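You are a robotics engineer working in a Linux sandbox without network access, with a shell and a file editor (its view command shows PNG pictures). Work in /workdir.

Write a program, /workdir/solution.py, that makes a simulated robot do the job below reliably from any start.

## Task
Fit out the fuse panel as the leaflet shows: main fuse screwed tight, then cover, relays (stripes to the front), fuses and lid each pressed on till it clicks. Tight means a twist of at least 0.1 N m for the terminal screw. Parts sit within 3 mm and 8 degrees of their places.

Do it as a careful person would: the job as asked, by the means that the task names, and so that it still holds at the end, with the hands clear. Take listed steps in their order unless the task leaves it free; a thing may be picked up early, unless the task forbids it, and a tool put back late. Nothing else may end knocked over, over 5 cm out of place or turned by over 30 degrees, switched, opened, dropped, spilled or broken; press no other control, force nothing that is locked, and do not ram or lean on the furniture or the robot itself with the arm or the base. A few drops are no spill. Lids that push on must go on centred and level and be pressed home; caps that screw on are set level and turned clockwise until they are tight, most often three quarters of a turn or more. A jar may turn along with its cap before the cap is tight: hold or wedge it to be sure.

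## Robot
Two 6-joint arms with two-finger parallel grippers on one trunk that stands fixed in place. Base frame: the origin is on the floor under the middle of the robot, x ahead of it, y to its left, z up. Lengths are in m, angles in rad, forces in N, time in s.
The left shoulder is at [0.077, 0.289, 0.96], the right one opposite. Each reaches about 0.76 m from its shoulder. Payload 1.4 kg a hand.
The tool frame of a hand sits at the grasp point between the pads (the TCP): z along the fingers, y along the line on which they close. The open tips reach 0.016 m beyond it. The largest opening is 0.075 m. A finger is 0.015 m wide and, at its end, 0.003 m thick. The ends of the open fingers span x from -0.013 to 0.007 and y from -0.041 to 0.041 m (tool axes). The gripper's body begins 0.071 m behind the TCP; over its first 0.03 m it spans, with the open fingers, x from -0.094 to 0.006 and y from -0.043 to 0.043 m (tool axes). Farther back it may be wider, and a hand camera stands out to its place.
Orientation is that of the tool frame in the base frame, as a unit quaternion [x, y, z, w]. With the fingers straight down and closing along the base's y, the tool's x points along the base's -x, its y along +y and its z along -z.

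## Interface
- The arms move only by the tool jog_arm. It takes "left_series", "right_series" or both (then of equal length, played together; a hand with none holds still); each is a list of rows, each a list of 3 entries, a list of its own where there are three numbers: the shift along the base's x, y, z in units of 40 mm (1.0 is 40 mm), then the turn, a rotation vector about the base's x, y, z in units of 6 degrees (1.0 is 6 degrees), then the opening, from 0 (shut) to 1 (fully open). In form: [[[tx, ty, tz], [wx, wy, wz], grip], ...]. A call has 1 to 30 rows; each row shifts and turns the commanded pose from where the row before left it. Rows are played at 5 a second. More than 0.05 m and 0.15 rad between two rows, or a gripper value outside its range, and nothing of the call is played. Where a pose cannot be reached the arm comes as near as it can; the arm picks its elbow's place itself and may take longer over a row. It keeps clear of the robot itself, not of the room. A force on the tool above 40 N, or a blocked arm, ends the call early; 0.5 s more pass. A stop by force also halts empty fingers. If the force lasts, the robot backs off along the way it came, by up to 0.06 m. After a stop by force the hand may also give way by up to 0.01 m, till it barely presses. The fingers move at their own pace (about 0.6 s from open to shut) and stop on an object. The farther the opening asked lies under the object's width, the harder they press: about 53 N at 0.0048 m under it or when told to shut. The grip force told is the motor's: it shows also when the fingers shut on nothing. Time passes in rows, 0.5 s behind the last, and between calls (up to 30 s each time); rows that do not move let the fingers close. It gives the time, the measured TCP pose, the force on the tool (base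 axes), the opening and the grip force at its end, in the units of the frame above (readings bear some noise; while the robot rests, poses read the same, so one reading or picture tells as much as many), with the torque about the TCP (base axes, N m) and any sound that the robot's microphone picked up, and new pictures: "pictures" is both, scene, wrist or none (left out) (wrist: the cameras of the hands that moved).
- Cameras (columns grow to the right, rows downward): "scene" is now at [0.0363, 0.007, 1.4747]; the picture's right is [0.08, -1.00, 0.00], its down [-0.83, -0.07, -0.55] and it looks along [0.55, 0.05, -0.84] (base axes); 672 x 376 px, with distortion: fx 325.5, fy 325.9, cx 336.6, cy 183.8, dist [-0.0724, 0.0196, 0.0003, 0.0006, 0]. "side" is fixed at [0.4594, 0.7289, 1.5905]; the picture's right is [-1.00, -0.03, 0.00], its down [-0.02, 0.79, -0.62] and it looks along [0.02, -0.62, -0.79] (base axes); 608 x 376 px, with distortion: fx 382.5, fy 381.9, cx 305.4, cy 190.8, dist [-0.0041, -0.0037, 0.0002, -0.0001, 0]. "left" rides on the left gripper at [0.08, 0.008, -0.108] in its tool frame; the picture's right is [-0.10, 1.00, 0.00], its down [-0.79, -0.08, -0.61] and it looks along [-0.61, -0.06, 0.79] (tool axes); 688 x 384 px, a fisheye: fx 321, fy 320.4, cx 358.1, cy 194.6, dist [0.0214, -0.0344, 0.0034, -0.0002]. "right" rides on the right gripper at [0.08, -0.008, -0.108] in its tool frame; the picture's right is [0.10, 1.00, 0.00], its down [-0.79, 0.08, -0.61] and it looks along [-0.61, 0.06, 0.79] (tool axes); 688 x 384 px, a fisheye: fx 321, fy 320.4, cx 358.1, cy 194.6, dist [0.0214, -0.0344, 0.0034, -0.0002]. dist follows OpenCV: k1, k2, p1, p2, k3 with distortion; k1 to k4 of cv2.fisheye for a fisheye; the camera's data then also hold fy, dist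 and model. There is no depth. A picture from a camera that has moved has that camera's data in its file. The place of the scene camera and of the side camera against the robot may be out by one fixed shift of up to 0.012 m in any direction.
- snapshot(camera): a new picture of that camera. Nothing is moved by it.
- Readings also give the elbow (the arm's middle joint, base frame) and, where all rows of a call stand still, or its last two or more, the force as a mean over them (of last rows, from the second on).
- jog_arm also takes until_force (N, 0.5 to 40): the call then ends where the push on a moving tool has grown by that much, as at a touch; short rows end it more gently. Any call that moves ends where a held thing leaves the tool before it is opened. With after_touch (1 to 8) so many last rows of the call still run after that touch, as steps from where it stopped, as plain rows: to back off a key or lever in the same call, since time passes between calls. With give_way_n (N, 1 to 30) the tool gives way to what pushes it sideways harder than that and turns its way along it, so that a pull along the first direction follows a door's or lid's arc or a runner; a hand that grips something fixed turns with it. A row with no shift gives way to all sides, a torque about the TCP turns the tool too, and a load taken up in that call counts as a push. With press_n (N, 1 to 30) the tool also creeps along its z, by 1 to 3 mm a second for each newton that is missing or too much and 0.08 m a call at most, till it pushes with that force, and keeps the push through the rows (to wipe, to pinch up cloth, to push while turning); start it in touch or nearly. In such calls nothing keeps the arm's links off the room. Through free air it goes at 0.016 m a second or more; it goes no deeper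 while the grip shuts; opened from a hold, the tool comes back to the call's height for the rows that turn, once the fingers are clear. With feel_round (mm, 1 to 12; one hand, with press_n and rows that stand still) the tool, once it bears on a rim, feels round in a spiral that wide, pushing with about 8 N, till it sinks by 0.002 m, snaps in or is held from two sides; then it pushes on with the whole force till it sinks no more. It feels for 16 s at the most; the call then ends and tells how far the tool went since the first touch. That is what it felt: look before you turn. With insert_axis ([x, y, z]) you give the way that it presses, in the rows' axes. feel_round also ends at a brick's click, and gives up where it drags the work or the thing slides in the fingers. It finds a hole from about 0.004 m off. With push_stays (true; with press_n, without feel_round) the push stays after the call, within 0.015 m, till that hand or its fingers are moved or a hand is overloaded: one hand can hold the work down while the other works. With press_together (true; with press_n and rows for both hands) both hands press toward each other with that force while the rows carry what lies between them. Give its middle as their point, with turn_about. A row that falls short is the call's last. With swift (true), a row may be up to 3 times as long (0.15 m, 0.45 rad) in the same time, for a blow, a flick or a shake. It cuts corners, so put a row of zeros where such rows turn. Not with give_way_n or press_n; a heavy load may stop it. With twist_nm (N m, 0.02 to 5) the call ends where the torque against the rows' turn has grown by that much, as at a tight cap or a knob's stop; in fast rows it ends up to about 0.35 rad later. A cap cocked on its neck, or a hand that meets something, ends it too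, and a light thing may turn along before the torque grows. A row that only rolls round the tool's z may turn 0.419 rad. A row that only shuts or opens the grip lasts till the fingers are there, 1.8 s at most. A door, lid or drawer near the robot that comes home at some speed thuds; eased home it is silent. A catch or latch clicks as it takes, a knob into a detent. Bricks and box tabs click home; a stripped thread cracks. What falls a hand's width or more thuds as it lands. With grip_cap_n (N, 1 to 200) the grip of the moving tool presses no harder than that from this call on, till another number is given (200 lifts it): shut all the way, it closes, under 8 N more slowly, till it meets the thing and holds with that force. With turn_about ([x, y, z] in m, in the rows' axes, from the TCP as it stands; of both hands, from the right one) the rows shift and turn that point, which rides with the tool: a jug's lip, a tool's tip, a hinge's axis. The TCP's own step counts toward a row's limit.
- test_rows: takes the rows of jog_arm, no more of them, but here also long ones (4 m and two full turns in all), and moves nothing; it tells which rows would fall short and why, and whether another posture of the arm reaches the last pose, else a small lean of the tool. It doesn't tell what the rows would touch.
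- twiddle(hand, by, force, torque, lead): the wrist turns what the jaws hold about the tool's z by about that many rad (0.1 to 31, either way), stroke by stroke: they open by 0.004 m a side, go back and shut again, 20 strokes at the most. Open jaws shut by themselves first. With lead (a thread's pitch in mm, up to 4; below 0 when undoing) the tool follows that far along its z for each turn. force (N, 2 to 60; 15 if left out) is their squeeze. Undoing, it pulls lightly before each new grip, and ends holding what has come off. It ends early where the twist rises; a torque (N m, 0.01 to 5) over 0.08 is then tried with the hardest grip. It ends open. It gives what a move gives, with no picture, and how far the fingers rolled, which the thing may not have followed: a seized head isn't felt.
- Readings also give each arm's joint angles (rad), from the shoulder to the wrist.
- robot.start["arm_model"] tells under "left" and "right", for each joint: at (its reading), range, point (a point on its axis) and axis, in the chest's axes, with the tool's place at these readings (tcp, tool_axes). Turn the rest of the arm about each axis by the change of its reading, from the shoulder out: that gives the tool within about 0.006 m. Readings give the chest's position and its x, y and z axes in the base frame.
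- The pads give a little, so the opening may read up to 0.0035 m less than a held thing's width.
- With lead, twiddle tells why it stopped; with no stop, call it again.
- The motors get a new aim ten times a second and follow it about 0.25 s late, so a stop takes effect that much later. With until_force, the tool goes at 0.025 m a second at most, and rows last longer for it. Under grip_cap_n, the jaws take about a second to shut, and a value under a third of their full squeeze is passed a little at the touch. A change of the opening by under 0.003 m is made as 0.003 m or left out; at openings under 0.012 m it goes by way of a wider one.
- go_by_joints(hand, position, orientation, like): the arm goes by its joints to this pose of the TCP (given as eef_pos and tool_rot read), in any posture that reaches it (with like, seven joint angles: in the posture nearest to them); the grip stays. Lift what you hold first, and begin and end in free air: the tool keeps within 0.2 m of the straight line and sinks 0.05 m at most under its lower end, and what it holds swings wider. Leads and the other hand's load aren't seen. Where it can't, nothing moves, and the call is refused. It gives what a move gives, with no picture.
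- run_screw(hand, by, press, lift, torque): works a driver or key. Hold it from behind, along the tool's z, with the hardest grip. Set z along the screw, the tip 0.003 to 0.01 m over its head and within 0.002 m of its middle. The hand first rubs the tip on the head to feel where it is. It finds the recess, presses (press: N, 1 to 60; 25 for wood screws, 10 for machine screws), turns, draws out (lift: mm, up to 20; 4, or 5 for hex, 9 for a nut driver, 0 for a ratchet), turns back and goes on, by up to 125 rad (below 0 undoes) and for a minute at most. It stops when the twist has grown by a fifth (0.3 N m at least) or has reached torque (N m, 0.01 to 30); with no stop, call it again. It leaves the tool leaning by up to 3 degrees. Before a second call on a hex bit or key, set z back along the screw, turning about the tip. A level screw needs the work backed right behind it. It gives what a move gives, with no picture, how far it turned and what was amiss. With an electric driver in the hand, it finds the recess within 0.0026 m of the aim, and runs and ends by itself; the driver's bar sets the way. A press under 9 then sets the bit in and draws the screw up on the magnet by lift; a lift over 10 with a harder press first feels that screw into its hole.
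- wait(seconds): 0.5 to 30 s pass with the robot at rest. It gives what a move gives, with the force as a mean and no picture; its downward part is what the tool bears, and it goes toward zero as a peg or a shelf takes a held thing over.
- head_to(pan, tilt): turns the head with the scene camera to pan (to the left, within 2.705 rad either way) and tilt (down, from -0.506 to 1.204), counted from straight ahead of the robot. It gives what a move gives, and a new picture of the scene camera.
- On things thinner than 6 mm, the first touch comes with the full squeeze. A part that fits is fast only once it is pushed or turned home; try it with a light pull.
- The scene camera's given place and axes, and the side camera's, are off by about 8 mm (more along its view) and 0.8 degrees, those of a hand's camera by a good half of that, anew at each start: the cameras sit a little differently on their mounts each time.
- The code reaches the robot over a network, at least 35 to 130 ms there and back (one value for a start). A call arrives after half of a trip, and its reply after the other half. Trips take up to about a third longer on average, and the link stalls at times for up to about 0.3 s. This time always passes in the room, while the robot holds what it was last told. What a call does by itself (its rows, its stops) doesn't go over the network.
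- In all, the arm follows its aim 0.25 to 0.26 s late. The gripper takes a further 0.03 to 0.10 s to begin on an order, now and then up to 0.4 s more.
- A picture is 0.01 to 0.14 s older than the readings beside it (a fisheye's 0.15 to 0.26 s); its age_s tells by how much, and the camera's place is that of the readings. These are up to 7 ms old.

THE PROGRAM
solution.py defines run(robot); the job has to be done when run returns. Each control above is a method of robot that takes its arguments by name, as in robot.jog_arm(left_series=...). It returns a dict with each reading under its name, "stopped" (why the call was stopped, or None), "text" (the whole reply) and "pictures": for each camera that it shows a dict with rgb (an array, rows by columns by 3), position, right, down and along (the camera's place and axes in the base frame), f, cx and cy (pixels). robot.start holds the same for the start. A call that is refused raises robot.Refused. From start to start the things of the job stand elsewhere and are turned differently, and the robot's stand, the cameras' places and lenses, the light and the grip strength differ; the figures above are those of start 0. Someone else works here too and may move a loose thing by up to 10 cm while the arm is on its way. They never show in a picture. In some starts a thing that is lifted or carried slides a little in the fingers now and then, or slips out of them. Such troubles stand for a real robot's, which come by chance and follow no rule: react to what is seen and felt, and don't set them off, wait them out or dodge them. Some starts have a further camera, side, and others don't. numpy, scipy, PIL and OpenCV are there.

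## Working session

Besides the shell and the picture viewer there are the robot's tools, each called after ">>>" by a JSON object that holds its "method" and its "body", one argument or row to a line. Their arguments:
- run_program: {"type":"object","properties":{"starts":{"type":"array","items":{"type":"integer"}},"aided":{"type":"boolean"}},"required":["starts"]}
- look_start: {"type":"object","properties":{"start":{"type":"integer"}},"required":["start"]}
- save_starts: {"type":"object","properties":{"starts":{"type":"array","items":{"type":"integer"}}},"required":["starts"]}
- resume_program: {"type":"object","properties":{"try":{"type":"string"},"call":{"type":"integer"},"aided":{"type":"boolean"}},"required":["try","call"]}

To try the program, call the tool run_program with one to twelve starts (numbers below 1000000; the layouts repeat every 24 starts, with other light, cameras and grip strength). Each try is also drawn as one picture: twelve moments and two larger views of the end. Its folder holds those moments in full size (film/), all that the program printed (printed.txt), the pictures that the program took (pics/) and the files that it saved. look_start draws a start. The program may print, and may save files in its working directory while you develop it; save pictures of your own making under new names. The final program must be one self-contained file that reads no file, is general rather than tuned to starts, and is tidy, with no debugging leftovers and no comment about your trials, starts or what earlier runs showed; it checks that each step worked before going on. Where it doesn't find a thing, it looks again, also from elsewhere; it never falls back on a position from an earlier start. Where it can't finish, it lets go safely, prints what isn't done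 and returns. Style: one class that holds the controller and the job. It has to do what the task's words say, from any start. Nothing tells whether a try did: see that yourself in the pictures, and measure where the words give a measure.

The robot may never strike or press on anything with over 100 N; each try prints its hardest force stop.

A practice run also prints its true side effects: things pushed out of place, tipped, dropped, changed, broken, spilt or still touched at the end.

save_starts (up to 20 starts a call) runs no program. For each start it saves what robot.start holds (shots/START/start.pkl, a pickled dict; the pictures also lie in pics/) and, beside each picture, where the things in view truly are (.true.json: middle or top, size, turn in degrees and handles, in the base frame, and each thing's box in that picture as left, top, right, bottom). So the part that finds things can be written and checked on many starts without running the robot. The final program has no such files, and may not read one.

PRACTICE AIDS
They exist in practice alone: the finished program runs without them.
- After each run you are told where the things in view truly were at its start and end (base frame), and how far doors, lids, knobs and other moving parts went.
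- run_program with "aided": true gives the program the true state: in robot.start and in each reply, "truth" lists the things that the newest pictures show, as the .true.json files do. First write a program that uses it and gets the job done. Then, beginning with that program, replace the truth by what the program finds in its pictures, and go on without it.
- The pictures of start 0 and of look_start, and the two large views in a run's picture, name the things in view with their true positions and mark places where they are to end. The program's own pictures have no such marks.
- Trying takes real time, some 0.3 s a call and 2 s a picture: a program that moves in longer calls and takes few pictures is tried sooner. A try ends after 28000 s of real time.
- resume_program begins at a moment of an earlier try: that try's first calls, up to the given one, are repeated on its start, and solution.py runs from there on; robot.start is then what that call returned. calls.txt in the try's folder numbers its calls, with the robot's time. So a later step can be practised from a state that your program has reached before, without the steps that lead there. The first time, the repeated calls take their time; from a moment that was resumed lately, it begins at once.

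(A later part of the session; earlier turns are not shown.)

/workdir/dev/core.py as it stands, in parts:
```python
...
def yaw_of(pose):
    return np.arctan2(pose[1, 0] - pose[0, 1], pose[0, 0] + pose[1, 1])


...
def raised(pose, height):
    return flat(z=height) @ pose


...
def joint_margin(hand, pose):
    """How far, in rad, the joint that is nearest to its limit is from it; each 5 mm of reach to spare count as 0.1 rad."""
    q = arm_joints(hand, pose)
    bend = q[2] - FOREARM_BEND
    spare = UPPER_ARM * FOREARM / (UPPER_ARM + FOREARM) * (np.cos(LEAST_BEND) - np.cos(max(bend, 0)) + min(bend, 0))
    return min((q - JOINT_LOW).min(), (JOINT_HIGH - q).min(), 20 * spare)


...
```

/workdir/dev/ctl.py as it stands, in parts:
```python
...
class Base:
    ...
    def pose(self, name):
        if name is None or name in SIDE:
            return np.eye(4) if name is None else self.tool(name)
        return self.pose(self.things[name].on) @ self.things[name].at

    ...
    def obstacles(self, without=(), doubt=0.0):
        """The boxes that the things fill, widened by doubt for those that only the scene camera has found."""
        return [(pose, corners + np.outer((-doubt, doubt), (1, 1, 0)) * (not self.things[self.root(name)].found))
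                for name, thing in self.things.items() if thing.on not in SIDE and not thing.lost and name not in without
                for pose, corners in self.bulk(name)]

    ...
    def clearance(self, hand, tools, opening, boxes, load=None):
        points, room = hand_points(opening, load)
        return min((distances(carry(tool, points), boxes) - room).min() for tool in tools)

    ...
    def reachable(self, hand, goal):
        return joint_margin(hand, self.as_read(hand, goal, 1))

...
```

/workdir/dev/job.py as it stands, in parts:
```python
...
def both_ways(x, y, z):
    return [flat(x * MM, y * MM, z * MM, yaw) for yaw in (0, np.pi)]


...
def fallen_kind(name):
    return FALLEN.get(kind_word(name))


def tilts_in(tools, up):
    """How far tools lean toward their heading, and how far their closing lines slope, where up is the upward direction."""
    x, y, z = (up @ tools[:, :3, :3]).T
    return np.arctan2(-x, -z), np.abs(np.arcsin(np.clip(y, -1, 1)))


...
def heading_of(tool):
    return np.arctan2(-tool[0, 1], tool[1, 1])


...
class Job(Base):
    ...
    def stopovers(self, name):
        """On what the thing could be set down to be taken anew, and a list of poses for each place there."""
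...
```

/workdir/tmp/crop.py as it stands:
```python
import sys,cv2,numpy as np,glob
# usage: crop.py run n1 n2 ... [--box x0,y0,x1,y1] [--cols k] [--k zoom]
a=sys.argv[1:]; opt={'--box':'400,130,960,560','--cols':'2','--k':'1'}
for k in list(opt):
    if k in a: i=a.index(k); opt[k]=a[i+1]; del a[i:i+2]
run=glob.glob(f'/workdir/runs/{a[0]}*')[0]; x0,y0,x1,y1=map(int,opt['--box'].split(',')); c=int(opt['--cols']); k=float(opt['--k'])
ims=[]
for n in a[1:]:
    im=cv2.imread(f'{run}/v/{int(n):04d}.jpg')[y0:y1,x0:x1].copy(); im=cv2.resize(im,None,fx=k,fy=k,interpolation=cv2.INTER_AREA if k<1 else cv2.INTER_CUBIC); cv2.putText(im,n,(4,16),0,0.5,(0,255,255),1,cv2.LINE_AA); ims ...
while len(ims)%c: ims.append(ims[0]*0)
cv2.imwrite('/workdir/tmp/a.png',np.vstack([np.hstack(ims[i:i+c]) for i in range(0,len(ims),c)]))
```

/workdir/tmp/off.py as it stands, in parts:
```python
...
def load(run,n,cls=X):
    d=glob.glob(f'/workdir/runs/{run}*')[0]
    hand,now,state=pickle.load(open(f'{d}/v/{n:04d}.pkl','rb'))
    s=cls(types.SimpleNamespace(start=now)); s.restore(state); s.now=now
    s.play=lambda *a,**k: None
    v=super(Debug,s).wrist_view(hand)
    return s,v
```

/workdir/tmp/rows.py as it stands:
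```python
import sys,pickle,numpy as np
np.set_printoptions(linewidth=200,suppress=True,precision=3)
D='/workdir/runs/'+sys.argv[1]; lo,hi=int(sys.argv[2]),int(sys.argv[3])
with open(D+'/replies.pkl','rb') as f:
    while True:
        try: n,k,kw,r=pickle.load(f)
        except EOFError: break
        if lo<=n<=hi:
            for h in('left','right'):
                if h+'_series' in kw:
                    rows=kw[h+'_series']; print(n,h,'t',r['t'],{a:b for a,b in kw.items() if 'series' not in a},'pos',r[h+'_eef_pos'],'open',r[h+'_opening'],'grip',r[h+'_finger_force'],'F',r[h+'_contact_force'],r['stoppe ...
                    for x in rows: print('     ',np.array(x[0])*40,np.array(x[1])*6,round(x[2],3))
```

```bash
cd /workdir; cat dev/models.py; grep -n "def hand_points" -A32 dev/core.py
```

```text
from core import *


# ---------------------------------------------------------------- the things of the job (sizes in mm)
PLATE = TABLE + 30 * MM
BLADES = [box((x - 3.7, x + 3.7), 0.8, (-12.5, 0)) for x in (8.2, -8.2)]
PINS = [box((x - a, x + a), (y - b, y + b), (-11, 0.5)) for x, y, a, b in ((7.9, 0, 0.4, 3.1), (-8, 0, 3.1, 0.4), (0, 8.4, 3.1, 0.4), (0, -8.4, 3.1, 0.4))]


def panel_model():
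    marks = [patch_marks(box((x + dx - 4.1, x + dx + 4.1), (y - 0.9, y + 0.9), 0))
             for y in (112, 81, 50, 19) for x in (24, -24) for dx in (8.2, -8.2)]
    marks += [patch_marks(box((x + dx - a, x + dx + a), (y + dy - b, y + dy + b), 0))
              for y in (-24, -70) for x in (24, -24)
              for dx, dy, a, b in ((7.9, 0, 0.9, 3.3), (-8, 0, 3.3, 0.9), (0, 8.4, 3.3, 0.9), (0, -8.4, 3.3, 0.9))]
    posts = [box(x, (-123.8, -102.1), (0, 14.3)) for x in ((15.9, 36.8), (-36.8, -15.9))]
    for side in (1, -1):
        rim = np.array([(side * x, y, 17.1) for x, y in ((16, -123.8), (36.9, -123.8), (36.9, -102.1), (16, -102.1))]) * MM
        marks += [line_marks(start, end) for start, end in zip(rim, rim[1:])]
    rims = [box(sorted(side * np.array(x)), y, (14.4, 17)) for side in (1, -1) for x, y in
            (((15.9, 36.8), (-123.8, -121.4)), ((15.9, 36.8), (-104.5, -102.1)), ((34.4, 36.8), (-123.8, -102.1)))]
    spots = painted("grey", box(100, (-98, 132), 0), (4, 9, 1), 2) + painted("dark", box(115, 279, (-9, -9)), (2, 9, 1))
    spots += painted("dark", box(90, 279, (-9, -9)), (4, 2, 1))
    spots += [spot for post in posts for spot in painted("yellow", post, (2, 2, 2), 0.5, 4 * MM)]
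    return model([box(117.4, 281.2, (-28.1, -8.4)), *posts], marks + [patch_marks(box(104, 268, 0), -1)],
                 [box(104, 268, (-8.4, 0)), *rims], spots)


def rack_model(length):
    top = box(99.5, length - 10, (12, 25.6))
    return model([box(109.8, length, (2.3, 12)), top],
                 spots=painted("wood", top, (2, 6, 1), 1, 2 * MM) + painted("wood", top, (5, 2, 1), 1, 2 * MM))


def fuse_model(colour):
    return model([box(27.2, 7.6, (0.2, 18.4)), box(28.8, 8.7, (18.4, 21.3))], plain=BLADES,
                 spots=painted(colour, box(27.2, 7.6, (1, 21.8)), (3, 2, 2), 0.5))


def relay_model(colour):
    body = box(27.5, 27.5, (1.3, 25.5))
    return model([body], [patch_marks(box((-11.8, -7.4), 23.2, (26, 26)))], PINS,
                 painted(colour, box((-6, 13), 26, (26, 26)), (3, 3, 1)))


def main_fuse_model():
    body = box(27.8, 18.6, (-3.8, 10.5))
    return model([body, box((13.9, 34), 16.2, (0, 1)), box((-34, -13.9), 16.2, (0, 1))],
                 [ring_marks(x, 0, 1, 3.3, 0) for x in (25.5, -25.5)], spots=painted("purple", box(27.8, 18.6, (1, 10.5)), (4, 3, 2), 2))


def tray_model():
    board = box((-46.2, 42.8), (-81.2, 28), (2.9, 12.2))
    rests = [box(x, 27.3, (12.2, 19.2)) for x in ((15.9, 24.1), (-24.1, -15.9))]
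    return model([board, box((-39.8, 40.7), (-71.8, -44), (12.2, 18.3)), *rests],
                 spots=painted("wood", board, (2, 6, 1), 1, 2 * MM) + painted("wood", board, (5, 2, 1), 1, 2 * MM))


def screw_model():
    return model(plain=[box(9, 9, (0, 4.5)), box(5, 5, (-11.5, 0))])


def cover_model():
    body = box(81, 28.8, (0, 29.3))
    return model([body], spots=painted("red", body, (6, 3, 2)))


def lid_model():
    handle = box(12.3, 69.4, (46.3, 63.9))
    spots = painted("slate", box(12.3, 69.4, (60, 60)), (2, 6, 1), 2) + painted("tint", box(0, 110, (60, 60)), (1, 2, 1))
    spots += painted("tint", box(90, 240, (46, 46)), (4, 6, 1)) + painted("table", box(170, 330, (25, 25)), (2, 5, 1))
    return model([handle], [box_marks(box(111, 275, (0, 46.3)))], spots=spots, shell=[box(111, 275, (0, 46.3))])


def stand_model():
    return model([box(49.3, 49.3, (-1.6, 38.9))], [ring_marks(0, 0, 40, 4.5, count=16)], spots=painted("dark", box(36, 36, (5, 36)), (3, 3, 2)))


def driver_model():
    handle = round_marks(((43, 23), (45.5, 26.5), (48, 26.5), (51.3, 23.4), (55, 23.9), (59, 26.7), (63.8, 30.1), (68.6, 31.2),
                          (74.4, 31.8), (86.5, 32.2), (89, 30.7), (91.8, 24.6), (94.5, 12)), 2.7, 1.085)
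    shaft = round_marks(((1.5, 3.4), (4, 5.9), (40, 5.9)), 2)
    seams = [np.c_[ring[:, :3], ring[:, 9:], np.tile((0, 0, -1), (len(ring), 1))] for ring in (handle[29], shaft[9, ::4])]
    cores = [box(24, 24, (63, 91)), box(30, 13, (66, 89)), box(13, 30, (66, 89)), box(18, 18, (43, 63)), box(4.1, 4.1, (4, 43))]
    return model(marks=seams, plain=cores, shell=[box(32, 32, (43, 95)), box(2, 2, (0, 4))],
                 contour=np.vstack([*handle, *shaft])[:, :9], spots=painted("red", box(16, 16, (92, 92)), (3, 3, 1), 2))


def leaflet_model():
    sheet = joined((frame(rotation=turn((0, 22 * DEG, 0))), model(plain=[box((0, 60), 440, (0, 340))])))
    sheet.spots = painted("white", box((5, 5), 410, 0), (1, 12, 1)) + painted("table", box((-12, -12), 410, 0), (1, 12, 1))
    sheet.spots += painted("white", box((20, 70), 415, 0), (3, 2, 1), 0.5) + painted("table", box((0, 50), 480, 0), (3, 2, 1), 0.5)
    return sheet


def fallen_model(body, extra, closing, sides, skin=None):
    """For a part that has fallen: the box of its coloured body, further edges that tell its sides apart, the axes along
    which the fingers can shut on it, the axes that point up where a quarter turn in the fingers can right it,
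    and points all over the body where it is not a box."""
    size, middle = body[1] - body[0], frame(body.mean(0))
    grasps = [(middle @ side @ frame(rotation=turn((0, pitch * DEG, 0))) @ flat(z=past - 16 * MM), abs(side[:3, 1] @ size), past)
              for side in CUBE_TURNS if abs(side[:3, 1]).argmax() in closing
              for pitch in np.arange(-45, 45, 2.5) for past in np.array([11, 7, 3, -1.5]) * MM if past < size.min() / 2]
    return SimpleNamespace(
        body=body, middle=body.mean(0), skin=lattice(body, 3) if skin is None else skin, extra=extra,
        grasps=[np.array(column) for column in zip(*grasps)],
        twins=[middle @ side @ inverse(middle) for side in CUBE_TURNS if np.allclose(abs(side[:3, :3]) @ size, size, atol=2 * MM)],
        sides=[rest_for(sign * np.eye(3)[axis]) for axis in sides for sign in (1, -1)])


COVER_MARKS = [patch_marks(box(77, 24.8, 0)), *(patch_marks(box(x, y, (29.3, 29.3)), -1) for x, y in ((14, 3.4), (3.4, 14)))]
FALLEN = {
    "fuse": fallen_model(box(28, 8.4, (0, 21.5)), model(BLADES), (0, 1), (1,)),
    "relay": fallen_model(box(27.5, 27.5, (0, 26)), model(PINS), (0, 1), (0, 1)),
    "cover": fallen_model(box(81, 28.8, (0, 29.3)), model(marks=COVER_MARKS), (1, 2), (0,)),
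    "main": fallen_model(box(27.8, 18.6, (-3.8, 10.5)), model(), (1,), ()),
    "driver": fallen_model(box(33.4, 32, (43, 94)), model(), (0, 1), (0, 1), driver_model().contour[:35 * ROUND:37, :3]),
}
537:def hand_points(opening, load=None):
538-    """Points all over the fingers, the gripper, the wrist, the camera and any load, and the room that each of them wants."""
539-    points = []
540-    for z in (17.3, 15, 12, 9, 6, 2, -3, -11, -22, -34, -45, -60):
541-        far, thick = (np.interp(-z, [-row[0] for row in FINGER_PROFILE], [row[k] for row in FINGER_PROFILE]) for k in (1, 2))
542-        points += [(x, side * (opening / MM / 2 + y), z) for side in (1, -1) for x in np.linspace(far, 6, 6)
543-                   for y in (0, thick)]
544-    points += [(x, y, z) for x in np.linspace(-94, 10, 5) for y in np.linspace(-62, 62, 6) for z in (-60, -100)]
545-    points += [(-44 + 46 * np.cos(a), 46 * np.sin(a), z) for a in np.arange(8) * np.pi / 4 for z in (-135, -170, -205)]
546-    points += [(x, y, z) for x, z in ((102, -122), (94, -111), (86, -100), (68, -112), (88, -134)) for y in (-18, 0, 18)]
547-    points += [(x, 0, -120) for x in (20, 35, 50, 65)]
548-    points = np.array(points) * MM
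549-    extra = carry(load.at, box_points(load.model)) if load else np.zeros((0, 3))
550-    return np.vstack([points, extra]), np.r_[np.clip((-points[:, 2] - 10 * MM) * 0.08, 0, 7 * MM), np.zeros(len(extra))]
551-
552-
553-def box_points(part):
554-    return np.array([carry(inner, point) for inner, corners in part.bulk
555-                     for _, point, _ in painted(None, corners, np.ceil((corners[1] - corners[0]) / 0.02).astype(int) + 1, inset=0)])
556-
557-
558-def distances(points, boxes):
559-    """How far each point is from the table and the nearest of the (pose, corners) boxes; below zero inside."""
560-    poses, corners = (np.array(column) for column in zip(*boxes))
561-    local = np.einsum("bpi,bij->bpj", points - poses[:, None, :3, 3], poses[:, :3, :3])
562-    outside = np.maximum(corners[:, None, 0] - local, local - corners[:, None, 1])
563-    away = np.linalg.norm(np.maximum(outside, 0), axis=2) + np.minimum(outside.max(2), 0)
564-    return np.minimum(away.min(0), points[:, 2] - TABLE)
565-
566-
567-def least_heights(points, room, boxes):
568-    """How high each point has to be to keep its room over the table and over the (pose, corners) boxes."""
569-    heights = np.zeros(points.shape[:-1]) + TABLE + room
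```

```bash
cd /workdir; python tmp/crop.py 068_start32 32 42 43 45 --box 450,200,950,600 --k 1.3; grep -E "start turn|^\[3[0-4]\]" runs/068_start32/dbg.txt | cut -c1-200; python tmp/rows.py 068_start32 32 34 | grep -v "^   " | cut -c1-200
```

```text
[30] locate panel 0.84 444 [ 1.11 -0.52 -0.19] [-0.12  0.05 -0.03]
[30]    shift 1.18
[30] off seat [-0.77  0.71 10.27] [-0.17  0.11 -0.03] F [ 0.20 -0.30  1.00] 69.30
[31] locate panel 0.85 420 [ 0.50 -0.43 -0.15] [-0.07  0.05 -0.05]
[31]    shift 0.60
[31] off seat [ 0.71 -0.03 -0.21] [-0.19 -0.02 -0.13] F [-1.40 -0.90  0.60] 71.30
[31] peck [0.00 0.00] [0.00 0.00] [ 0.71 -0.03 -0.21] ('truth-est', array([-14.53,   3.05,   0.75]), 'tilt', 0, 'est', np.float64(0.2))
[31] start turn 40 heading 1.85
[32] locate panel 0.81 297 [ 0.60  0.84 -0.06] [-0.05 -0.06  0.02]
[32]    shift 1.07
[32] off seat [ 0.74  0.00 -0.29] [0.15 0.19 0.26] F [-1.30 -0.50  0.60] 74.80
[34] locate panel 0.81 314 [0.19 1.15 0.94] [ 0.08 -0.05  0.10]
[34]    shift 1.43
[34] rise 4.60 0.93 [(-131.0, 0.795)]
[34] RESULT starting screw 0 True
[34] ===== starting screw 1 77.30 cpu 20.60 real 252.33
[34] pick screw 1 right tilt 15.00 heading -13.35 margin 0.46
[34] travel room 23.18 lift 0
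[42] start turn 40 heading 12.15
32 right t 74.8 {'pictures': 'wrist'} pos [0.4929, -0.1084, 0.8025] open 0.0095 grip 56.5 F [-1.3, -0.5, 0.6] None
33 right t 76.0 {} pos [0.4953, -0.1099, 0.8028] open 0.0156 grip 0.1 F [1.1, 0.0, 2.4] None
34 right t 77.3 {'pictures': 'wrist'} pos [0.4924, -0.111, 0.8152] open 0.0156 grip 0.0 F [-0.2, 0.6, -0.1] None
```

View /workdir/tmp/a.png

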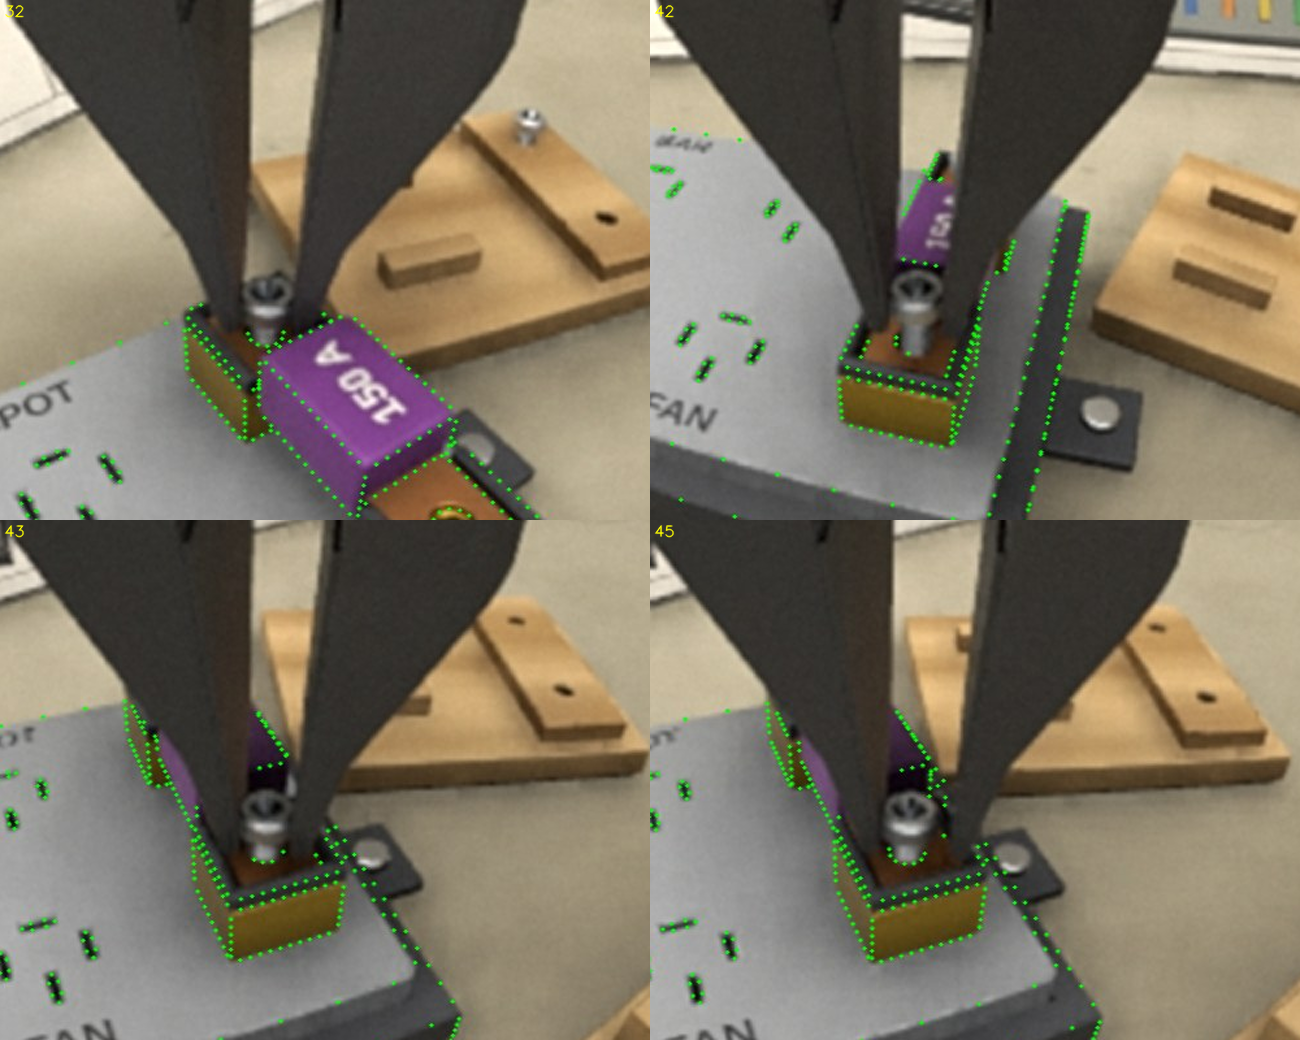

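```bash
cd /workdir; cat tmp/rows.py; cat dev/hook.py; cat dev/main_dev.py; grep -h "lifted" runs/068_start*/dbg.txt | cut -c1-160 | head -30
```

```text
import sys,pickle,numpy as np
np.set_printoptions(linewidth=200,suppress=True,precision=3)
D='/workdir/runs/'+sys.argv[1]; lo,hi=int(sys.argv[2]),int(sys.argv[3])
with open(D+'/replies.pkl','rb') as f:
    while True:
        try: n,k,kw,r=pickle.load(f)
        except EOFError: break
        if lo<=n<=hi:
            for h in('left','right'):
                if h+'_series' in kw:
                    rows=kw[h+'_series']; print(n,h,'t',r['t'],{a:b for a,b in kw.items() if 'series' not in a},'pos',r[h+'_eef_pos'],'open',r[h+'_opening'],'grip',r[h+'_finger_force'],'F',r[h+'_contact_force'],r['stopped'])
                    for x in rows: print('     ',np.array(x[0])*40,np.array(x[1])*6,round(x[2],3))
import sys, os, pickle, time, traceback
from viz import *
from job import kind
np.set_printoptions(linewidth=220,suppress=True,precision=2,floatmode='fixed')
class Spy:
    def __init__(s,robot,owner): s._r=robot; s.start=robot.start; s.Refused=robot.Refused; s.n=0; s.owner=owner
    def __getattr__(s,k):
        f=getattr(s._r,k)
        def g(**kw):
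            r=f(**kw)
            if k!='test_rows': s.n+=1
            s.owner.called(k,kw,r); return r
        return g
def fmt(w):
    if isinstance(w,(float,np.floating)): return f'{w:.2f}' if abs(w)>=0.1 or w==0 else f'{w:.4f}'
    return str(w)
class Debug:
    verbose=True
    def begin(s,robot):
        s.robot=Spy(robot,s); s.views=0; s.truth={}; s.tag=''; s.t0=time.time()
    def note(s,*w):
        with open('dbg.txt','a') as f: print(f'[{s.robot.n}]',*[fmt(x) for x in w],file=f)
    def called(s,k,kw,r):
        extra=[l for l in r['text'].split('\n') if not l.startswith(('left_','right_','chest','head','t:','truth')) and 'joints allow' not in l and l.strip()]
        if extra or r.get('stopped'): s.note('   <<',k,r.get('t'),r.get('stopped') or '',' | '.join(extra)[:400])
        for t in r.get('truth') or []: s.truth[(t['name'],)]=t
        s.last_truth=r.get('truth') or getattr(s,'last_truth',[])
        with open('replies.pkl','ab') as f: pickle.dump((s.robot.n,k,kw,{a:b for a,b in r.items() if a!='pictures'}),f)
    def wrist_view(s,hand):
        v=super().wrist_view(hand); v.n=s.robot.n
        os.makedirs('v',exist_ok=True)
        pic=dict(s.now['pictures'][hand]); 
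        pickle.dump((hand,dict(s.now,pictures={hand:pic}),s.state()),open(f'v/{v.n:04d}.pkl','wb'))
        return v
    def shown(s,view,part,pose,blockers=()):
        if not hasattr(view,'im'): view.im=up(view,2,1.15)
        if len(part.marks): draw(view.im,view,part,pose,2,blockers=blockers)
        os.makedirs('v',exist_ok=True)
        cv2.imwrite(f'v/{getattr(view,"n",s.robot.n):04d}.jpg',(view.im[::-1,::-1] if view.fisheye else view.im)[:,:,::-1],[1,88])
    def state(s):
        d={k:v for k,v in s.__dict__.items() if k not in('robot','now','things','t0','scenes')}
        d['things']={k:{a:b for a,b in t.__dict__.items() if a!='model'} for k,t in s.things.items()}
        return d
    def restore(s,d):
        d=dict(d); T=d.pop('things'); s.__dict__.update(d)
        for k,t in T.items():
            if k=='screwdriver': k='stand'; t=dict(t,name=k)
            s.things[k].__dict__.update(t)
            if k[-1].isdigit() and t['on']: s.things[k].found=True
    def checkpoint(s,name):
        pickle.dump((s.robot.n,s.state()),open(f'ck_{name}.pkl','wb')); s.note('CHECKPOINT',name,'call',s.robot.n,'t',s.now['t'],'real',time.time()-s.t0)
    def resume(s,run,name):
        n,d=pickle.load(open(f'/workdir/runs/{run}/ck_{name}.pkl','rb')); d.pop('truth',None); s.restore(d); s.robot.n=n
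    def tell(s,*names):
        for t in s.last_truth:
            if any(n in t['name'] for n in names): s.note('   truth',t['name'],t['centre'],'yaw',t['yaw'],'tilt',t['tilt'],t['foot_top_z'])
    def force(s,hand,label=''):
        r=s.now; T=inverse(s.pose('panel'))@s.tool(hand)
        s.note(label,'t',r['t'],'tip',carry(T,[0,0,0.016])*1e3,'F',np.array(r.get(hand+'_mean force',r[hand+'_contact_force'])),'M',np.array(r[hand+'_ft_torque']),'open',r[hand+'_opening']*1e3,r[hand+'_finger_force'])
    def screw_truth(s): return [(t['yaw'],t['foot_top_z'][1]) for t in s.last_truth if 'terminal screw' in t['name'] and t['centre'][2]>0.775]
    def held_truth(s,hand):
        th=s.held(hand); P=s.pose(th.name); c=carry(P,[0,0,(kind(th.name).top+kind(th.name).foot)/2]); w=th.name.split()[0]
        T=[t for t in s.last_truth if w in t['name'] and (w!='fuse' or t['name'].endswith(' fuse'))]
        if not T: return ''
        t=min(T,key=lambda t:np.linalg.norm(t['centre']-c)); return ('truth-est',np.array(t['centre'])*1e3-c*1e3,'tilt',t['tilt'],'est',round(np.arccos(min(P[2,2],1))/DEG,1))
import sys; sys.path.insert(0,'/workdir/dev')
from job import *
from hook import *
RESUME=None; ORDER=None
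MAXREC=8
class Abort(BaseException): pass
class X(Debug,Job):
    def recover(s,afresh):
        s.count=getattr(s,'count',0)+1
        if s.count>MAXREC: raise Abort('too many troubles')
        super().recover(afresh)
    def steps(s):
        all=list(enumerate(super().steps()))
        return [((k,label),f) for k,(label,f) in ([all[k] for k in ORDER] if ORDER else all[s.first:])]
    def attempt(s,label,f):
        s.step=label[0]; s.note('=====',*label,s.now['t'],'cpu',time.process_time())
        if s.step: s.checkpoint(f's{s.step}')
        ok=super().attempt(label[1],f)
        if not ok: s.note('FAILED',label); s.tell(''); raise Abort('failed')
        return ok
def run(robot):
    s=X(robot); s.begin(robot); s.first=0
    if RESUME: s.resume(*RESUME); s.first=s.step; s.count=0
    try: s.run()
    except (Exception,Abort): s.note(traceback.format_exc())
    s.checkpoint('end')
[17] lifted t 48.20 tip [ 115.88 -107.67    1.72] F [ 3.20  1.60 -0.80] M [ 0.01 -0.02  0.00] open 31.30 17.40
[26] lifted t 66.30 tip [ 2.62  1.11 15.70] F [ 1.00  0.80 -1.00] M [ 0.00 -0.05  0.00] open 18.00 18.10
[37] lifted t 85.90 tip [  87.26 -167.55    4.27] F [-0.10 -0.20 -0.10] M [ 0.01 -0.03 -0.01] open 9.30 58.00
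[49] lifted t 114.50 tip [ -53.98 -256.50   28.45] F [ 0.90 -0.80 -2.80] M [ 0.04 -0.02  0.00] open 27.60 18.10
[64] lifted t 149.20 tip [ -55.51 -198.08   27.91] F [-0.80  0.00 -0.20] M [0.02 0.00 0.03] open 27.60 17.90
[91] lifted t 295.90 tip [-89.84 216.15  25.30] F [ 1.40  0.60 -0.80] M [ 0.01 -0.04 -0.04] open 8.40 19.90
[120] lifted t 458.70 tip [-33.19 305.95  -4.47] F [ 0.70 -0.40 -0.30] M [-0.02 -0.01 -0.02] open 28.20 19.60
[132] lifted t 517.40 tip [-41.81 328.54  -8.20] F [ 0.20  0.40 -0.40] M [ 0.02  0.04 -0.02] open 27.90 16.00
[144] lifted t 575.30 tip [-36.95 334.75  -8.96] F [ 0.70 -0.20 -0.90] M [ 0.02 -0.02  0.02] open 27.60 19.40
[156] lifted t 627.50 tip [-34.58 337.02  -8.88] F [-1.80 -0.10  0.50] M [ 0.02 -0.04 -0.02] open 27.60 19.30
[168] lifted t 680.20 tip [-36.21 337.37  -7.96] F [ 0.40 -1.00 -0.90] M [ 0.02 -0.02 -0.01] open 27.60 19.50
[180] lifted t 732.70 tip [-35.54 334.96  -8.57] F [1.60 0.70 0.10] M [-0.03  0.00  0.03] open 28.20 17.60
[192] lifted t 786.00 tip [-36.01 336.18  -8.16] F [ 1.50  0.80 -0.70] M [ 0.03 -0.01  0.01] open 27.60 17.90
[204] lifted t 838.80 tip [-37.26 332.59  -8.45] F [-0.10  0.30  0.20] M [ 0.00 -0.04 -0.02] open 28.20 16.90
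[17] lifted t 44.10 tip [  69.12 -187.02   -0.90] F [ 3.30  2.50 -1.80] M [-0.02 -0.02  0.00] open 18.20 18.20
[28] lifted t 64.40 tip [  32.71 -235.60    3.40] F [-0.50 -0.20 -1.30] M [ 0.03 -0.02  0.00] open 9.70 55.80
[39] lifted t 86.40 tip [  75.54 -250.06    2.62] F [ 2.70 -0.20 -1.10] M [ 0.00 -0.04  0.01] open 9.70 56.00
[59] lifted t 135.40 tip [-86.13 323.62  25.05] F [ 0.30  0.20 -1.40] M [ 0.01 -0.06 -0.01] open 8.40 19.40
[71] lifted t 196.50 tip [ 9.25 57.01 21.92] F [-0.80 -0.20  0.20] M [-0.01  0.00  0.03] open 27.60 17.70
[84] lifted t 259.50 tip [-128.59 -102.75   -6.87] F [ 0.90 -0.40 -0.90] M [ 0.01 -0.07 -0.01] open 28.30 17.90
[97] lifted t 323.20 tip [-117.60   99.39   -8.30] F [-0.40 -0.50 -0.90] M [ 0.00 -0.01 -0.01] open 28.30 17.70
[111] lifted t 396.40 tip [-120.79  -90.62   -7.87] F [ 0.00 -0.10 -1.00] M [0.01 0.01 0.02] open 28.30 17.80
[123] lifted t 449.90 tip [-122.11  108.53   -7.04] F [ 0.00 -1.10 -0.50] M [0.00 0.03 0.03] open 28.30 17.90
[136] lifted t 512.70 tip [-120.47  -88.65   -7.71] F [-0.30 -0.50 -0.70] M [ 0.01 -0.01  0.00] open 27.60 18.50
[149] lifted t 575.80 tip [-110.42  110.21   -7.92] F [-0.30  0.50 -0.70] M [-0.01 -0.03  0.00] open 27.60 17.20
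[162] lifted t 643.30 tip [-123.96  -99.61   -7.13] F [ 0.50 -0.70 -0.40] M [-0.01 -0.02  0.01] open 28.30 16.90
[175] lifted t 706.70 tip [-119.84   99.56   -7.78] F [ 0.50 -1.00 -0.90] M [-0.02 -0.01  0.03] open 28.30 17.20
[18] lifted t 54.80 tip [ 126.99 -393.63   15.36] F [ 2.70  0.00 -2.00] M [ 0.04 -0.02 -0.01] open 28.70 18.90
[28] lifted t 75.70 tip [  89.22 -440.25   10.14] F [ 3.90 -0.90 -1.70] M [-0.03 -0.01  0.00] open 29.00 19.30
[48] lifted t 122.20 tip [-67.45 327.57  23.79] F [ 0.50  0.30 -1.00] M [ 0.02 -0.06  0.05] open 8.40 18.40
```

```bash
cd /workdir; cat tmp/off.py; cat tmp/fp2.py; grep -E "fallen|pick|TROUBLE|DROP|hold|RESULT" runs/068_start32/dbg.txt | sed -n '8,60p' | cut -c1-260
```

```text
import sys,glob; sys.path.insert(0,'/workdir/dev')
from job import *
from hook import *
import types
class X(Debug,Job):
    def note(s,*w):
        if s.verbose: print(*[fmt(x) for x in w])
    def shown(s,*a,**k): pass
def load(run,n,cls=X):
    d=glob.glob(f'/workdir/runs/{run}*')[0]
    hand,now,state=pickle.load(open(f'{d}/v/{n:04d}.pkl','rb'))
    s=cls(types.SimpleNamespace(start=now)); s.restore(state); s.now=now
    s.play=lambda *a,**k: None
    v=super(Debug,s).wrist_view(hand)
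    return s,v
from fp import *
CASES=[('066_start73','fuse 00',76,(624.25,222.85,750.55),(0,0,-1)),('066_start51','fuse 03',71,None,None),('066_start28','relay 01',42,None,None),('066_start51','relay 00',122,None,None)]
for run,name,n,mid,up_ in [CASES[int(k)] for k in sys.argv[1:]]:
    views=[]
    for m in (n-2,n-1,n):
        s,v=load(run,m); views.append(v)
    P=[]
    for v in views:
        T=v.pose@inverse(s.mount[v.hand]); P.append((v.pose[:3,3][:2],np.array([np.cos(heading_of(T)),np.sin(heading_of(T))])))
    A=sum(np.eye(2)-np.outer(d,d) for _,d in P); b=sum((np.eye(2)-np.outer(d,d))@p for p,d in P); p=np.r_[np.linalg.solve(A,b),TABLE]
    s.verbose=False; f=f'cache_{run}_{n}.pkl'
    if not os.path.exists(f): s.find_fallen(views,name,p); pickle.dump(s.things[name].at,open(f,'wb'))
    t=s.things[name]; t.on,t.at,t.lost,t.fallen,t.found=None,pickle.load(open(f,'rb')),False,True,True
    seats=[s.pose('panel')@x for x in both_ways(24,81,0)] if name.startswith('fuse') else []
    print(name,s.pose(name)[:3,3]*1e3,s.pose(name)[2,:3],'yaw',yaw_of(s.pose(name)@inverse(rest_for(s.pose(name)[2,:3])))/DEG,'in panel',carry(inverse(s.pose('panel')),s.pose(name)[:3,3])*1e3)
    for k in range(5):
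        t0=time.time(); p=s.plan_righting(name,seats)
        if not p: print('   NONE',f'{time.time()-t0:.0f}s'); break
        print('  ',desc(s,name,p),f'{time.time()-t0:.0f}s',flush=True)
        s.attach(name,p.holder,p.seat)
        if p.seat[2,2]>0.99: break
[38] hold screw 1 [0.31 0.07 0.55] [-0.04  0.13  0.05]
[45] RESULT starting screw 1 True
[46] TROUBLE a orange fuse the right arm was stopped on its way: stopped in row 2 (right hand): the force on the tool passed its limit at 41 N (the readings are from after the stop); the commanded pose is now the measured one 
[54] pick fuse 00 left tilt 15.00 heading 5.20 margin 0.81
[58] hold fuse 00 [0.39 0.06 0.33] [ 0.12  0.30 -0.12]
[59] DROP fuse 00 row 13 of 18 [493.73  46.95 796.83]
[60] TROUBLE a orange fuse let go for practice 
[66] fallen fuse 00 [(0.8, 418, True, [0.0, 1.0, 0.0]), (0.8, 417, True, [-0.0, -1.0, 0.0]), (0.8, 417, True, [0.0, 1.0, 0.0]), (0.8, 417, True, [-0.0, -1.0, 0.0]), (0.81, 355, False, [0.05, 1.0, 0.05]), (0.81, 352, False, [0.05, 1.0, 0.05])]
[66] pick fuse 00 left tilt 15.00 heading -83.92 margin 0.46
[70] hold fuse 00 [0.26 0.37 0.60] [0.08 0.17 0.13]
[79] fallen fuse 00 [(0.73, 357, True, [-0.0, -1.0, 0.0]), (0.73, 355, True, [0.0, 1.0, 0.0]), (0.73, 355, True, [-0.0, -1.0, 0.0]), (0.73, 355, True, [0.0, 1.0, 0.0]), (0.41, 213, True, [0.0, -1.0, -0.0]), (0.43, 202, False, [-0.04, 0.97, 0.24])]
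[79] pick fuse 00 right tilt 15.00 heading 67.22 margin 0.86
[83] hold fuse 00 [0.29 0.27 0.77] [0.01 0.05 0.06]
[92] fallen fuse 00 [(0.7, 357, True, [0.0, 1.0, 0.0]), (0.7, 357, True, [-0.0, -1.0, 0.0]), (0.7, 357, True, [0.0, 1.0, 0.0]), (0.7, 355, True, [-0.0, -1.0, 0.0]), (0.72, 317, False, [0.05, 1.0, 0.01]), (0.72, 315, False, [-0.05, -1.0, 0.01])]
[92] pick fuse 00 left tilt 15.00 heading 23.69 margin 0.88
[96] hold fuse 00 [-0.30  0.01  0.15] [-0.17 -0.14 -0.31]
[105] fallen fuse 00 [(0.81, 373, False, [0.04, -1.0, 0.08]), (0.81, 372, False, [-0.04, 1.0, 0.08]), (0.75, 395, True, [0.0, -1.0, 0.0]), (0.8, 370, False, [-0.04, 1.0, 0.08]), (0.8, 370, False, [0.04, -1.0, 0.08]), (0.75, 394, True, [0.0, -1.0, 0.0])]
[105] pick fuse 00 left tilt 15.00 heading -113.59 margin 0.54
[110] hold fuse 00 [-0.08 -0.75 -1.06] [-0.12  0.03 -0.03]
[118] fallen fuse 00 [(0.68, 324, True, [0.0, -1.0, 0.0]), (0.68, 324, True, [-0.0, 1.0, 0.0]), (0.68, 324, True, [-0.0, 1.0, 0.0]), (0.68, 324, True, [0.0, -1.0, 0.0]), (0.63, 205, False, [-0.03, 0.94, -0.33]), (0.63, 205, False, [0.03, -0.94, -0.33])]
[118] pick fuse 00 left tilt 15.00 heading -35.50 margin 0.84
[122] hold fuse 00 [0.36 0.06 0.15] [-0.00 -0.16 -0.17]
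[131] fallen fuse 00 [(0.75, 392, True, [-0.0, 1.0, 0.0]), (0.74, 390, True, [0.0, -1.0, 0.0]), (0.74, 389, True, [-0.0, 1.0, 0.0]), (0.74, 389, True, [0.0, -1.0, 0.0]), (0.77, 355, False, [-0.05, 1.0, 0.07]), (0.77, 355, False, [0.05, -1.0, 0.07])]
[131] pick fuse 00 right tilt 15.00 heading 67.01 margin 0.84
[135] hold fuse 00 [0.01 0.34 0.91] [-0.03  0.04 -0.03]
[144] fallen fuse 00 [(0.86, 433, True, [0.0, -1.0, 0.0]), (0.86, 432, True, [0.0, -1.0, 0.0]), (0.86, 432, True, [-0.0, 1.0, 0.0]), (0.86, 432, True, [-0.0, 1.0, 0.0]), (0.87, 377, False, [0.06, -1.0, 0.04]), (0.87, 376, False, [-0.06, 1.0, 0.04])]
[144] pick fuse 00 left tilt 15.00 heading 53.86 margin 0.53
[148] hold fuse 00 [-0.30 -0.42  0.50] [-0.08 -0.25 -0.12]
[157] fallen fuse 00 [(0.73, 358, True, [-0.0, -1.0, 0.0]), (0.73, 356, True, [-0.0, -1.0, 0.0]), (0.73, 356, True, [0.0, 1.0, 0.0]), (0.73, 355, True, [0.0, 1.0, 0.0]), (0.44, 201, False, [0.07, -0.97, 0.25]), (0.44, 201, False, [-0.07, 0.97, 0.24])]
[157] pick fuse 00 right tilt 15.00 heading 67.99 margin 0.85
[161] hold fuse 00 [-0.28  0.35 -0.14] [ 0.14 -0.19 -0.32]
[170] fallen fuse 00 [(0.74, 376, True, [0.0, 1.0, 0.0]), (0.74, 374, True, [-0.0, -1.0, 0.0]), (0.74, 374, True, [-0.0, -1.0, 0.0]), (0.74, 374, True, [0.0, 1.0, 0.0]), (0.75, 330, False, [-0.04, -1.0, -0.01]), (0.75, 329, False, [0.04, 1.0, -0.01])]
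[170] pick fuse 00 left tilt 15.00 heading 23.19 margin 0.89
[174] hold fuse 00 [0.18 0.27 0.56] [-0.09 -0.00 -0.07]
[175] TROUBLE a orange fuse no grasp stands the fuse 00 up 
[175] RESULT a orange fuse given up
```

```bash
cd /workdir; grep -E "fallen|pick|TROUBLE|DROP|RESULT|=====" runs/068_start28/dbg.txt | cut -c1-240
```

```text
[6] ===== laying the main fuse 11.80 cpu 4.67 real 38.44
[11] pick main fuse right tilt 53.00 heading 39.50 margin 0.53
[21] pick main fuse right tilt 40.00 heading 30.00 margin 0.56
[32] RESULT laying the main fuse True
[32] ===== starting screw 0 77.00 cpu 21.67 real 239.58
[32] pick screw 0 right tilt 40.00 heading 9.88 margin 0.55
[43] RESULT starting screw 0 True
[43] ===== a blue relay 100.10 cpu 27.03 real 326.97
[44] pick relay 01 right tilt 63.00 heading 1.07 margin 0.50
[59] RESULT a blue relay True
[59] ===== a white relay 137.00 cpu 36.62 real 443.20
[59] pick relay 00 right tilt 40.00 heading 1.29 margin 1.07
[64] DROP relay 00 row 5 of 11 [570.40 -36.98 820.18]
[65] TROUBLE a white relay let go for practice 
[71] fallen relay 00 []
[74] fallen relay 00 [(0.63, 378, True, [0.01, -1.0, -0.0]), (0.63, 377, True, [0.01, -1.0, -0.0]), (0.64, 341, False, [0.03, -1.0, 0.02]), (0.64, 341, False, [0.03, -1.0, 0.02]), (0.58, 324, True, [-0.01, 1.0, -0.0]), (0.57, 320, True, [-0
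[74] TROUBLE a white relay no grasp stands the relay 00 up 
[80] fallen relay 00 [(0.62, 376, True, [0.01, -1.0, -0.01]), (0.62, 373, True, [0.01, -1.0, -0.0]), (0.58, 343, True, [1.0, 0.01, -0.0]), (0.57, 339, True, [1.0, 0.01, -0.0]), (0.55, 325, True, [-1.0, -0.01, -0.0]), (0.55, 323, True, [-1.0
[80] TROUBLE a white relay no grasp stands the relay 00 up 
[80] RESULT a white relay given up
[80] ===== a green fuse 235.00 cpu 157.36 real 796.26
[86] pick fuse 01 left tilt 25.00 heading 0.30 margin 1.03
[91] DROP fuse 01 row 6 of 11 [570.92 179.10 807.78]
[92] TROUBLE a green fuse let go for practice 
[98] fallen fuse 01 [(0.36, 88, False, [-0.43, -0.85, -0.3]), (0.35, 78, False, [0.43, 0.84, -0.33]), (0.35, 78, False, [-0.43, -0.84, -0.33]), (0.33, 77, False, [0.43, 0.84, -0.33]), (0.41, 59, False, [-0.46, 0.82, 0.33]), (0.41, 58, False
[101] fallen fuse 01 [(0.68, 327, True, [0.0, 1.0, -0.0]), (0.67, 324, True, [0.0, 1.0, -0.0]), (0.67, 323, True, [-0.0, -1.0, -0.0]), (0.67, 323, True, [-0.0, -1.0, -0.0]), (0.55, 272, False, [-0.03, -0.94, -0.33]), (0.55, 272, False, [-0.
[101] pick fuse 01 left tilt 15.00 heading -0.52 margin 0.76
[106] TROUBLE a green fuse the fingers did not shut on the fuse 01 
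[112] fallen fuse 01 [(0.68, 323, True, [0.0, -1.0, -0.0]), (0.68, 323, True, [-0.0, 1.0, -0.0]), (0.68, 322, True, [-0.0, 1.0, -0.0]), (0.68, 322, True, [0.0, -1.0, -0.0]), (0.6, 181, False, [0.04, 0.95, -0.31]), (0.6, 180, False, [-0.04, 
[115] fallen fuse 01 [(0.64, 327, False, [-0.03, -0.94, -0.35]), (0.64, 326, False, [0.03, 0.94, -0.35]), (0.54, 257, True, [-0.0, 1.0, -0.0]), (0.54, 257, True, [0.0, -1.0, -0.0]), (0.54, 256, True, [0.0, -1.0, -0.0]), (0.54, 256, True, [-
[115] pick fuse 01 left tilt 7.88 heading 0.63 margin 0.46
[127] fallen fuse 01 [(0.7, 349, True, [-0.0, 1.0, 0.0]), (0.7, 349, True, [0.0, -1.0, 0.0]), (0.69, 348, True, [0.0, -1.0, 0.0]), (0.69, 348, True, [-0.0, 1.0, 0.0]), (0.69, 309, False, [-0.03, 1.0, -0.03]), (0.69, 309, False, [0.03, -1.0,
[127] pick fuse 01 left tilt 15.00 heading 98.47 margin 0.40
[139] fallen fuse 01 [(0.72, 370, True, [0.0, 1.0, 0.0]), (0.72, 369, True, [-0.0, -1.0, 0.0]), (0.72, 369, True, [-0.0, -1.0, 0.0]), (0.71, 368, True, [0.0, 1.0, 0.0]), (0.74, 330, False, [0.04, 1.0, 0.06]), (0.74, 329, False, [0.04, 1.0, 
[139] pick fuse 01 left tilt 15.00 heading -48.03 margin 0.54
[151] fallen fuse 01 [(0.74, 376, True, [-0.0, -1.0, 0.0]), (0.74, 376, True, [0.0, 1.0, 0.0]), (0.73, 374, True, [0.0, 1.0, 0.0]), (0.73, 374, True, [-0.0, -1.0, 0.0]), (0.74, 330, False, [-0.04, -1.0, 0.07]), (0.74, 330, False, [0.04, 1.0
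[151] pick fuse 01 left tilt 15.00 heading -48.09 margin 0.53
[163] fallen fuse 01 [(0.69, 356, True, [-0.0, -1.0, 0.0]), (0.69, 353, True, [0.0, 1.0, 0.0]), (0.68, 351, True, [-0.0, -1.0, 0.0]), (0.68, 351, True, [0.0, 1.0, 0.0]), (0.71, 316, False, [0.05, 1.0, 0.09]), (0.71, 316, False, [0.05, 0.99,
[163] pick fuse 01 left tilt 15.00 heading -47.88 margin 0.53
[175] fallen fuse 01 [(0.72, 366, True, [0.0, 1.0, 0.0]), (0.72, 365, True, [0.0, 1.0, 0.0]), (0.71, 364, True, [-0.0, -1.0, 0.0]), (0.71, 364, True, [-0.0, -1.0, 0.0]), (0.74, 328, False, [0.04, 1.0, 0.07]), (0.74, 328, False, [0.04, 1.0, 
[175] pick fuse 01 left tilt 15.00 heading -47.98 margin 0.54
[187] fallen fuse 01 [(0.72, 368, True, [-0.0, -1.0, 0.0]), (0.72, 368, True, [0.0, 1.0, 0.0]), (0.72, 366, True, [-0.0, -1.0, 0.0]), (0.72, 366, True, [0.0, 1.0, 0.0]), (0.72, 322, False, [0.05, 1.0, 0.06]), (0.72, 322, False, [0.05, 1.0, 
[187] pick fuse 01 left tilt 15.00 heading -48.23 margin 0.54
[199] fallen fuse 01 [(0.69, 355, True, [-0.0, -1.0, 0.0]), (0.69, 355, True, [0.0, 1.0, 0.0]), (0.69, 355, True, [0.0, 1.0, 0.0]), (0.69, 355, True, [-0.0, -1.0, 0.0]), (0.73, 326, False, [0.04, 1.0, 0.08]), (0.73, 325, False, [-0.05, -0.9
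[199] pick fuse 01 left tilt 15.00 heading -48.75 margin 0.54
[204] TROUBLE a green fuse no grasp stands the fuse 01 up 
[204] RESULT a green fuse given up
```

```bash
cd /workdir/tmp; cat fp.py | head -30; cat > fp3.py <<'EOF'
from fp import *
run,name,n=sys.argv[1],sys.argv[2],int(sys.argv[3]); X0,Y0=float(sys.argv[4]),float(sys.argv[5])
s,v=load(run,n); s.verbose=False
t=s.things[name]; print(t.on,t.fallen,t.lost,s.pose(name)[:3,3]*1e3,s.pose(name)[2,:3])
print('panel',s.pose('panel')[:3,3]*1e3,yaw_of(s.pose('panel'))/DEG,'rack',s.pose('fuse rack')[:3,3]*1e3,yaw_of(s.pose('fuse rack'))/DEG)
seats=[s.pose('panel')@x for x in both_ways(X0,Y0,0)]
holder,ups=s.stopovers(name)
for label,targets in (('seat',seats),('rack',sum(ups,[]))):
  for seat in targets:
    g,w,p=fallen_kind(name).grasps; tipped,askew=tilts_in(g,seat[2,:3]); boxes=s.obstacles([name]); out=[]
    for k in np.flatnonzero((askew<4*DEG)&(np.abs(tipped-11*DEG)<52*DEG)&(w>0.02)):
        for hand in SIDE:
            T=seat@g[k]; m=joint_margin(hand,T)
            if m>-0.3:
                m=min(s.reachable(hand,raised(T,l)) for l in (0,0.04)); c=s.clearance(hand,[T],w[k]+0.011,boxes)
                if m>0.04 and c>0.0003: out.append((hand,int(round(heading_of(T)/DEG)),round(tipped[k]/DEG),round(p[k]*1e3)))
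    D={}
    for h,hd,tl,pp in out: D.setdefault((h,hd,pp),[]).append(tl)
    print(label,seat[:2,3]*1e3,{k:(min(v),max(v)) for k,v in D.items()})
EOF
python fp3.py 068_start32 "fuse 00" 80 24 19; python fp3.py 068_start28 "fuse 01" 140 24 112
```

```text
from ff import *
import os
if not os.path.exists('fallen.pkl'):
    R={}
    for name,ns,p in CASES:
        if name=='relay 10': continue
        s,views=prep(ns); s.verbose=False; s.find_fallen(views,name,np.r_[np.array(p)*MM,TABLE]); R[name]=s.things[name].at
    pickle.dump(R,open('fallen.pkl','wb'))
R=pickle.load(open('fallen.pkl','rb'))
def desc(s,name,p):
    T=s.pose(name)@p.grasp; U=p.seat@p.hold
    return f"{p.hand} pick tilt {p.tilt/DEG:.0f} head {heading_of(T)/DEG:.0f} m{p.margin:.2f} w{p.widths[0]/MM+5:.0f} -> {p.holder} final={p.final} at {p.seat[:3,3]*1e3} up {p.seat[2,:3]} tilt {tilts_in(U[None],np.array([0,0,1.]))[0][0]/DEG:.0f} head {heading_of(U)/DEG:.0f} cost {p.cost:.2f}"
if __name__=='__main__':
  for name in R:
    s,views=prep((134,135)); s.verbose=False
    for k,at in R.items():
        t=s.things[k]; t.on,t.at,t.lost,t.fallen,t.found=None,at,False,True,True
    seats=[s.pose('panel')@x for x in both_ways(24,81,0)] if name.startswith('fuse') else []
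    print(name,s.pose(name)[:3,3]*1e3,s.pose(name)[2,:3])
    for k in range(5):
        t0=time.time(); p=s.plan_righting(name,seats)
        if not p: print('   NONE',f'{time.time()-t0:.0f}s'); break
        print('  ',desc(s,name,p),f'{time.time()-t0:.0f}s',flush=True)
        s.attach(name,p.holder,p.seat)
        if p.seat[2,2]>0.99: break
None True False [354.08 -88.25 744.35] [ 0.00 -1.00  0.00]
panel [475.00   6.00 770.00] 2.0 rack [357.82 271.47 740.00] 5.161532514065328
seat [498.32  25.83] {('left', -88, 3): (7, 47), ('left', -88, -2): (7, 47), ('right', 92, -2): (28, 45), ('right', 92, 3): (28, 42), ('left', 92, -2): (-40, -25), ('left', 92, 3): (-40, -28)}
seat [498.32  25.83] {('left', -88, 3): (7, 47), ('left', -88, -2): (7, 47), ('right', 92, -2): (28, 45), ('right', 92, 3): (28, 42), ('left', 92, -2): (-40, -25), ('left', 92, 3): (-40, -28)}
rack [376.86 327.41] {('left', 95, 3): (-40, 47), ('left', -85, 3): (-28, 40), ('left', -85, -2): (-32, 40), ('left', 95, -2): (-40, 45)}
rack [376.86 327.41] {('left', 95, 3): (-40, 47), ('left', 95, -2): (-40, 45), ('left', -85, 3): (-28, 40), ('left', -85, -2): (-32, 40)}
None True False [515.93 394.18 744.35] [0.00 1.00 0.00]
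panel [559.00  51.00 770.00] 0.0 rack [444.93 249.78 740.00] 0.2570135470415297
seat [583.00 163.00] {}
seat [583.00 163.00] {}
rack [468.85 267.88] {('left', -90, 3): (-28, 52), ('left', -90, -2): (-32, 50), ('left', 90, 3): (-40, 45), ('left', 90, -2): (-40, 45)}
rack [468.85 267.88] {('left', -90, 3): (-28, 52), ('left', -90, -2): (-32, 50), ('left', 90, 3): (-40, 45), ('left', 90, -2): (-40, 45)}
```

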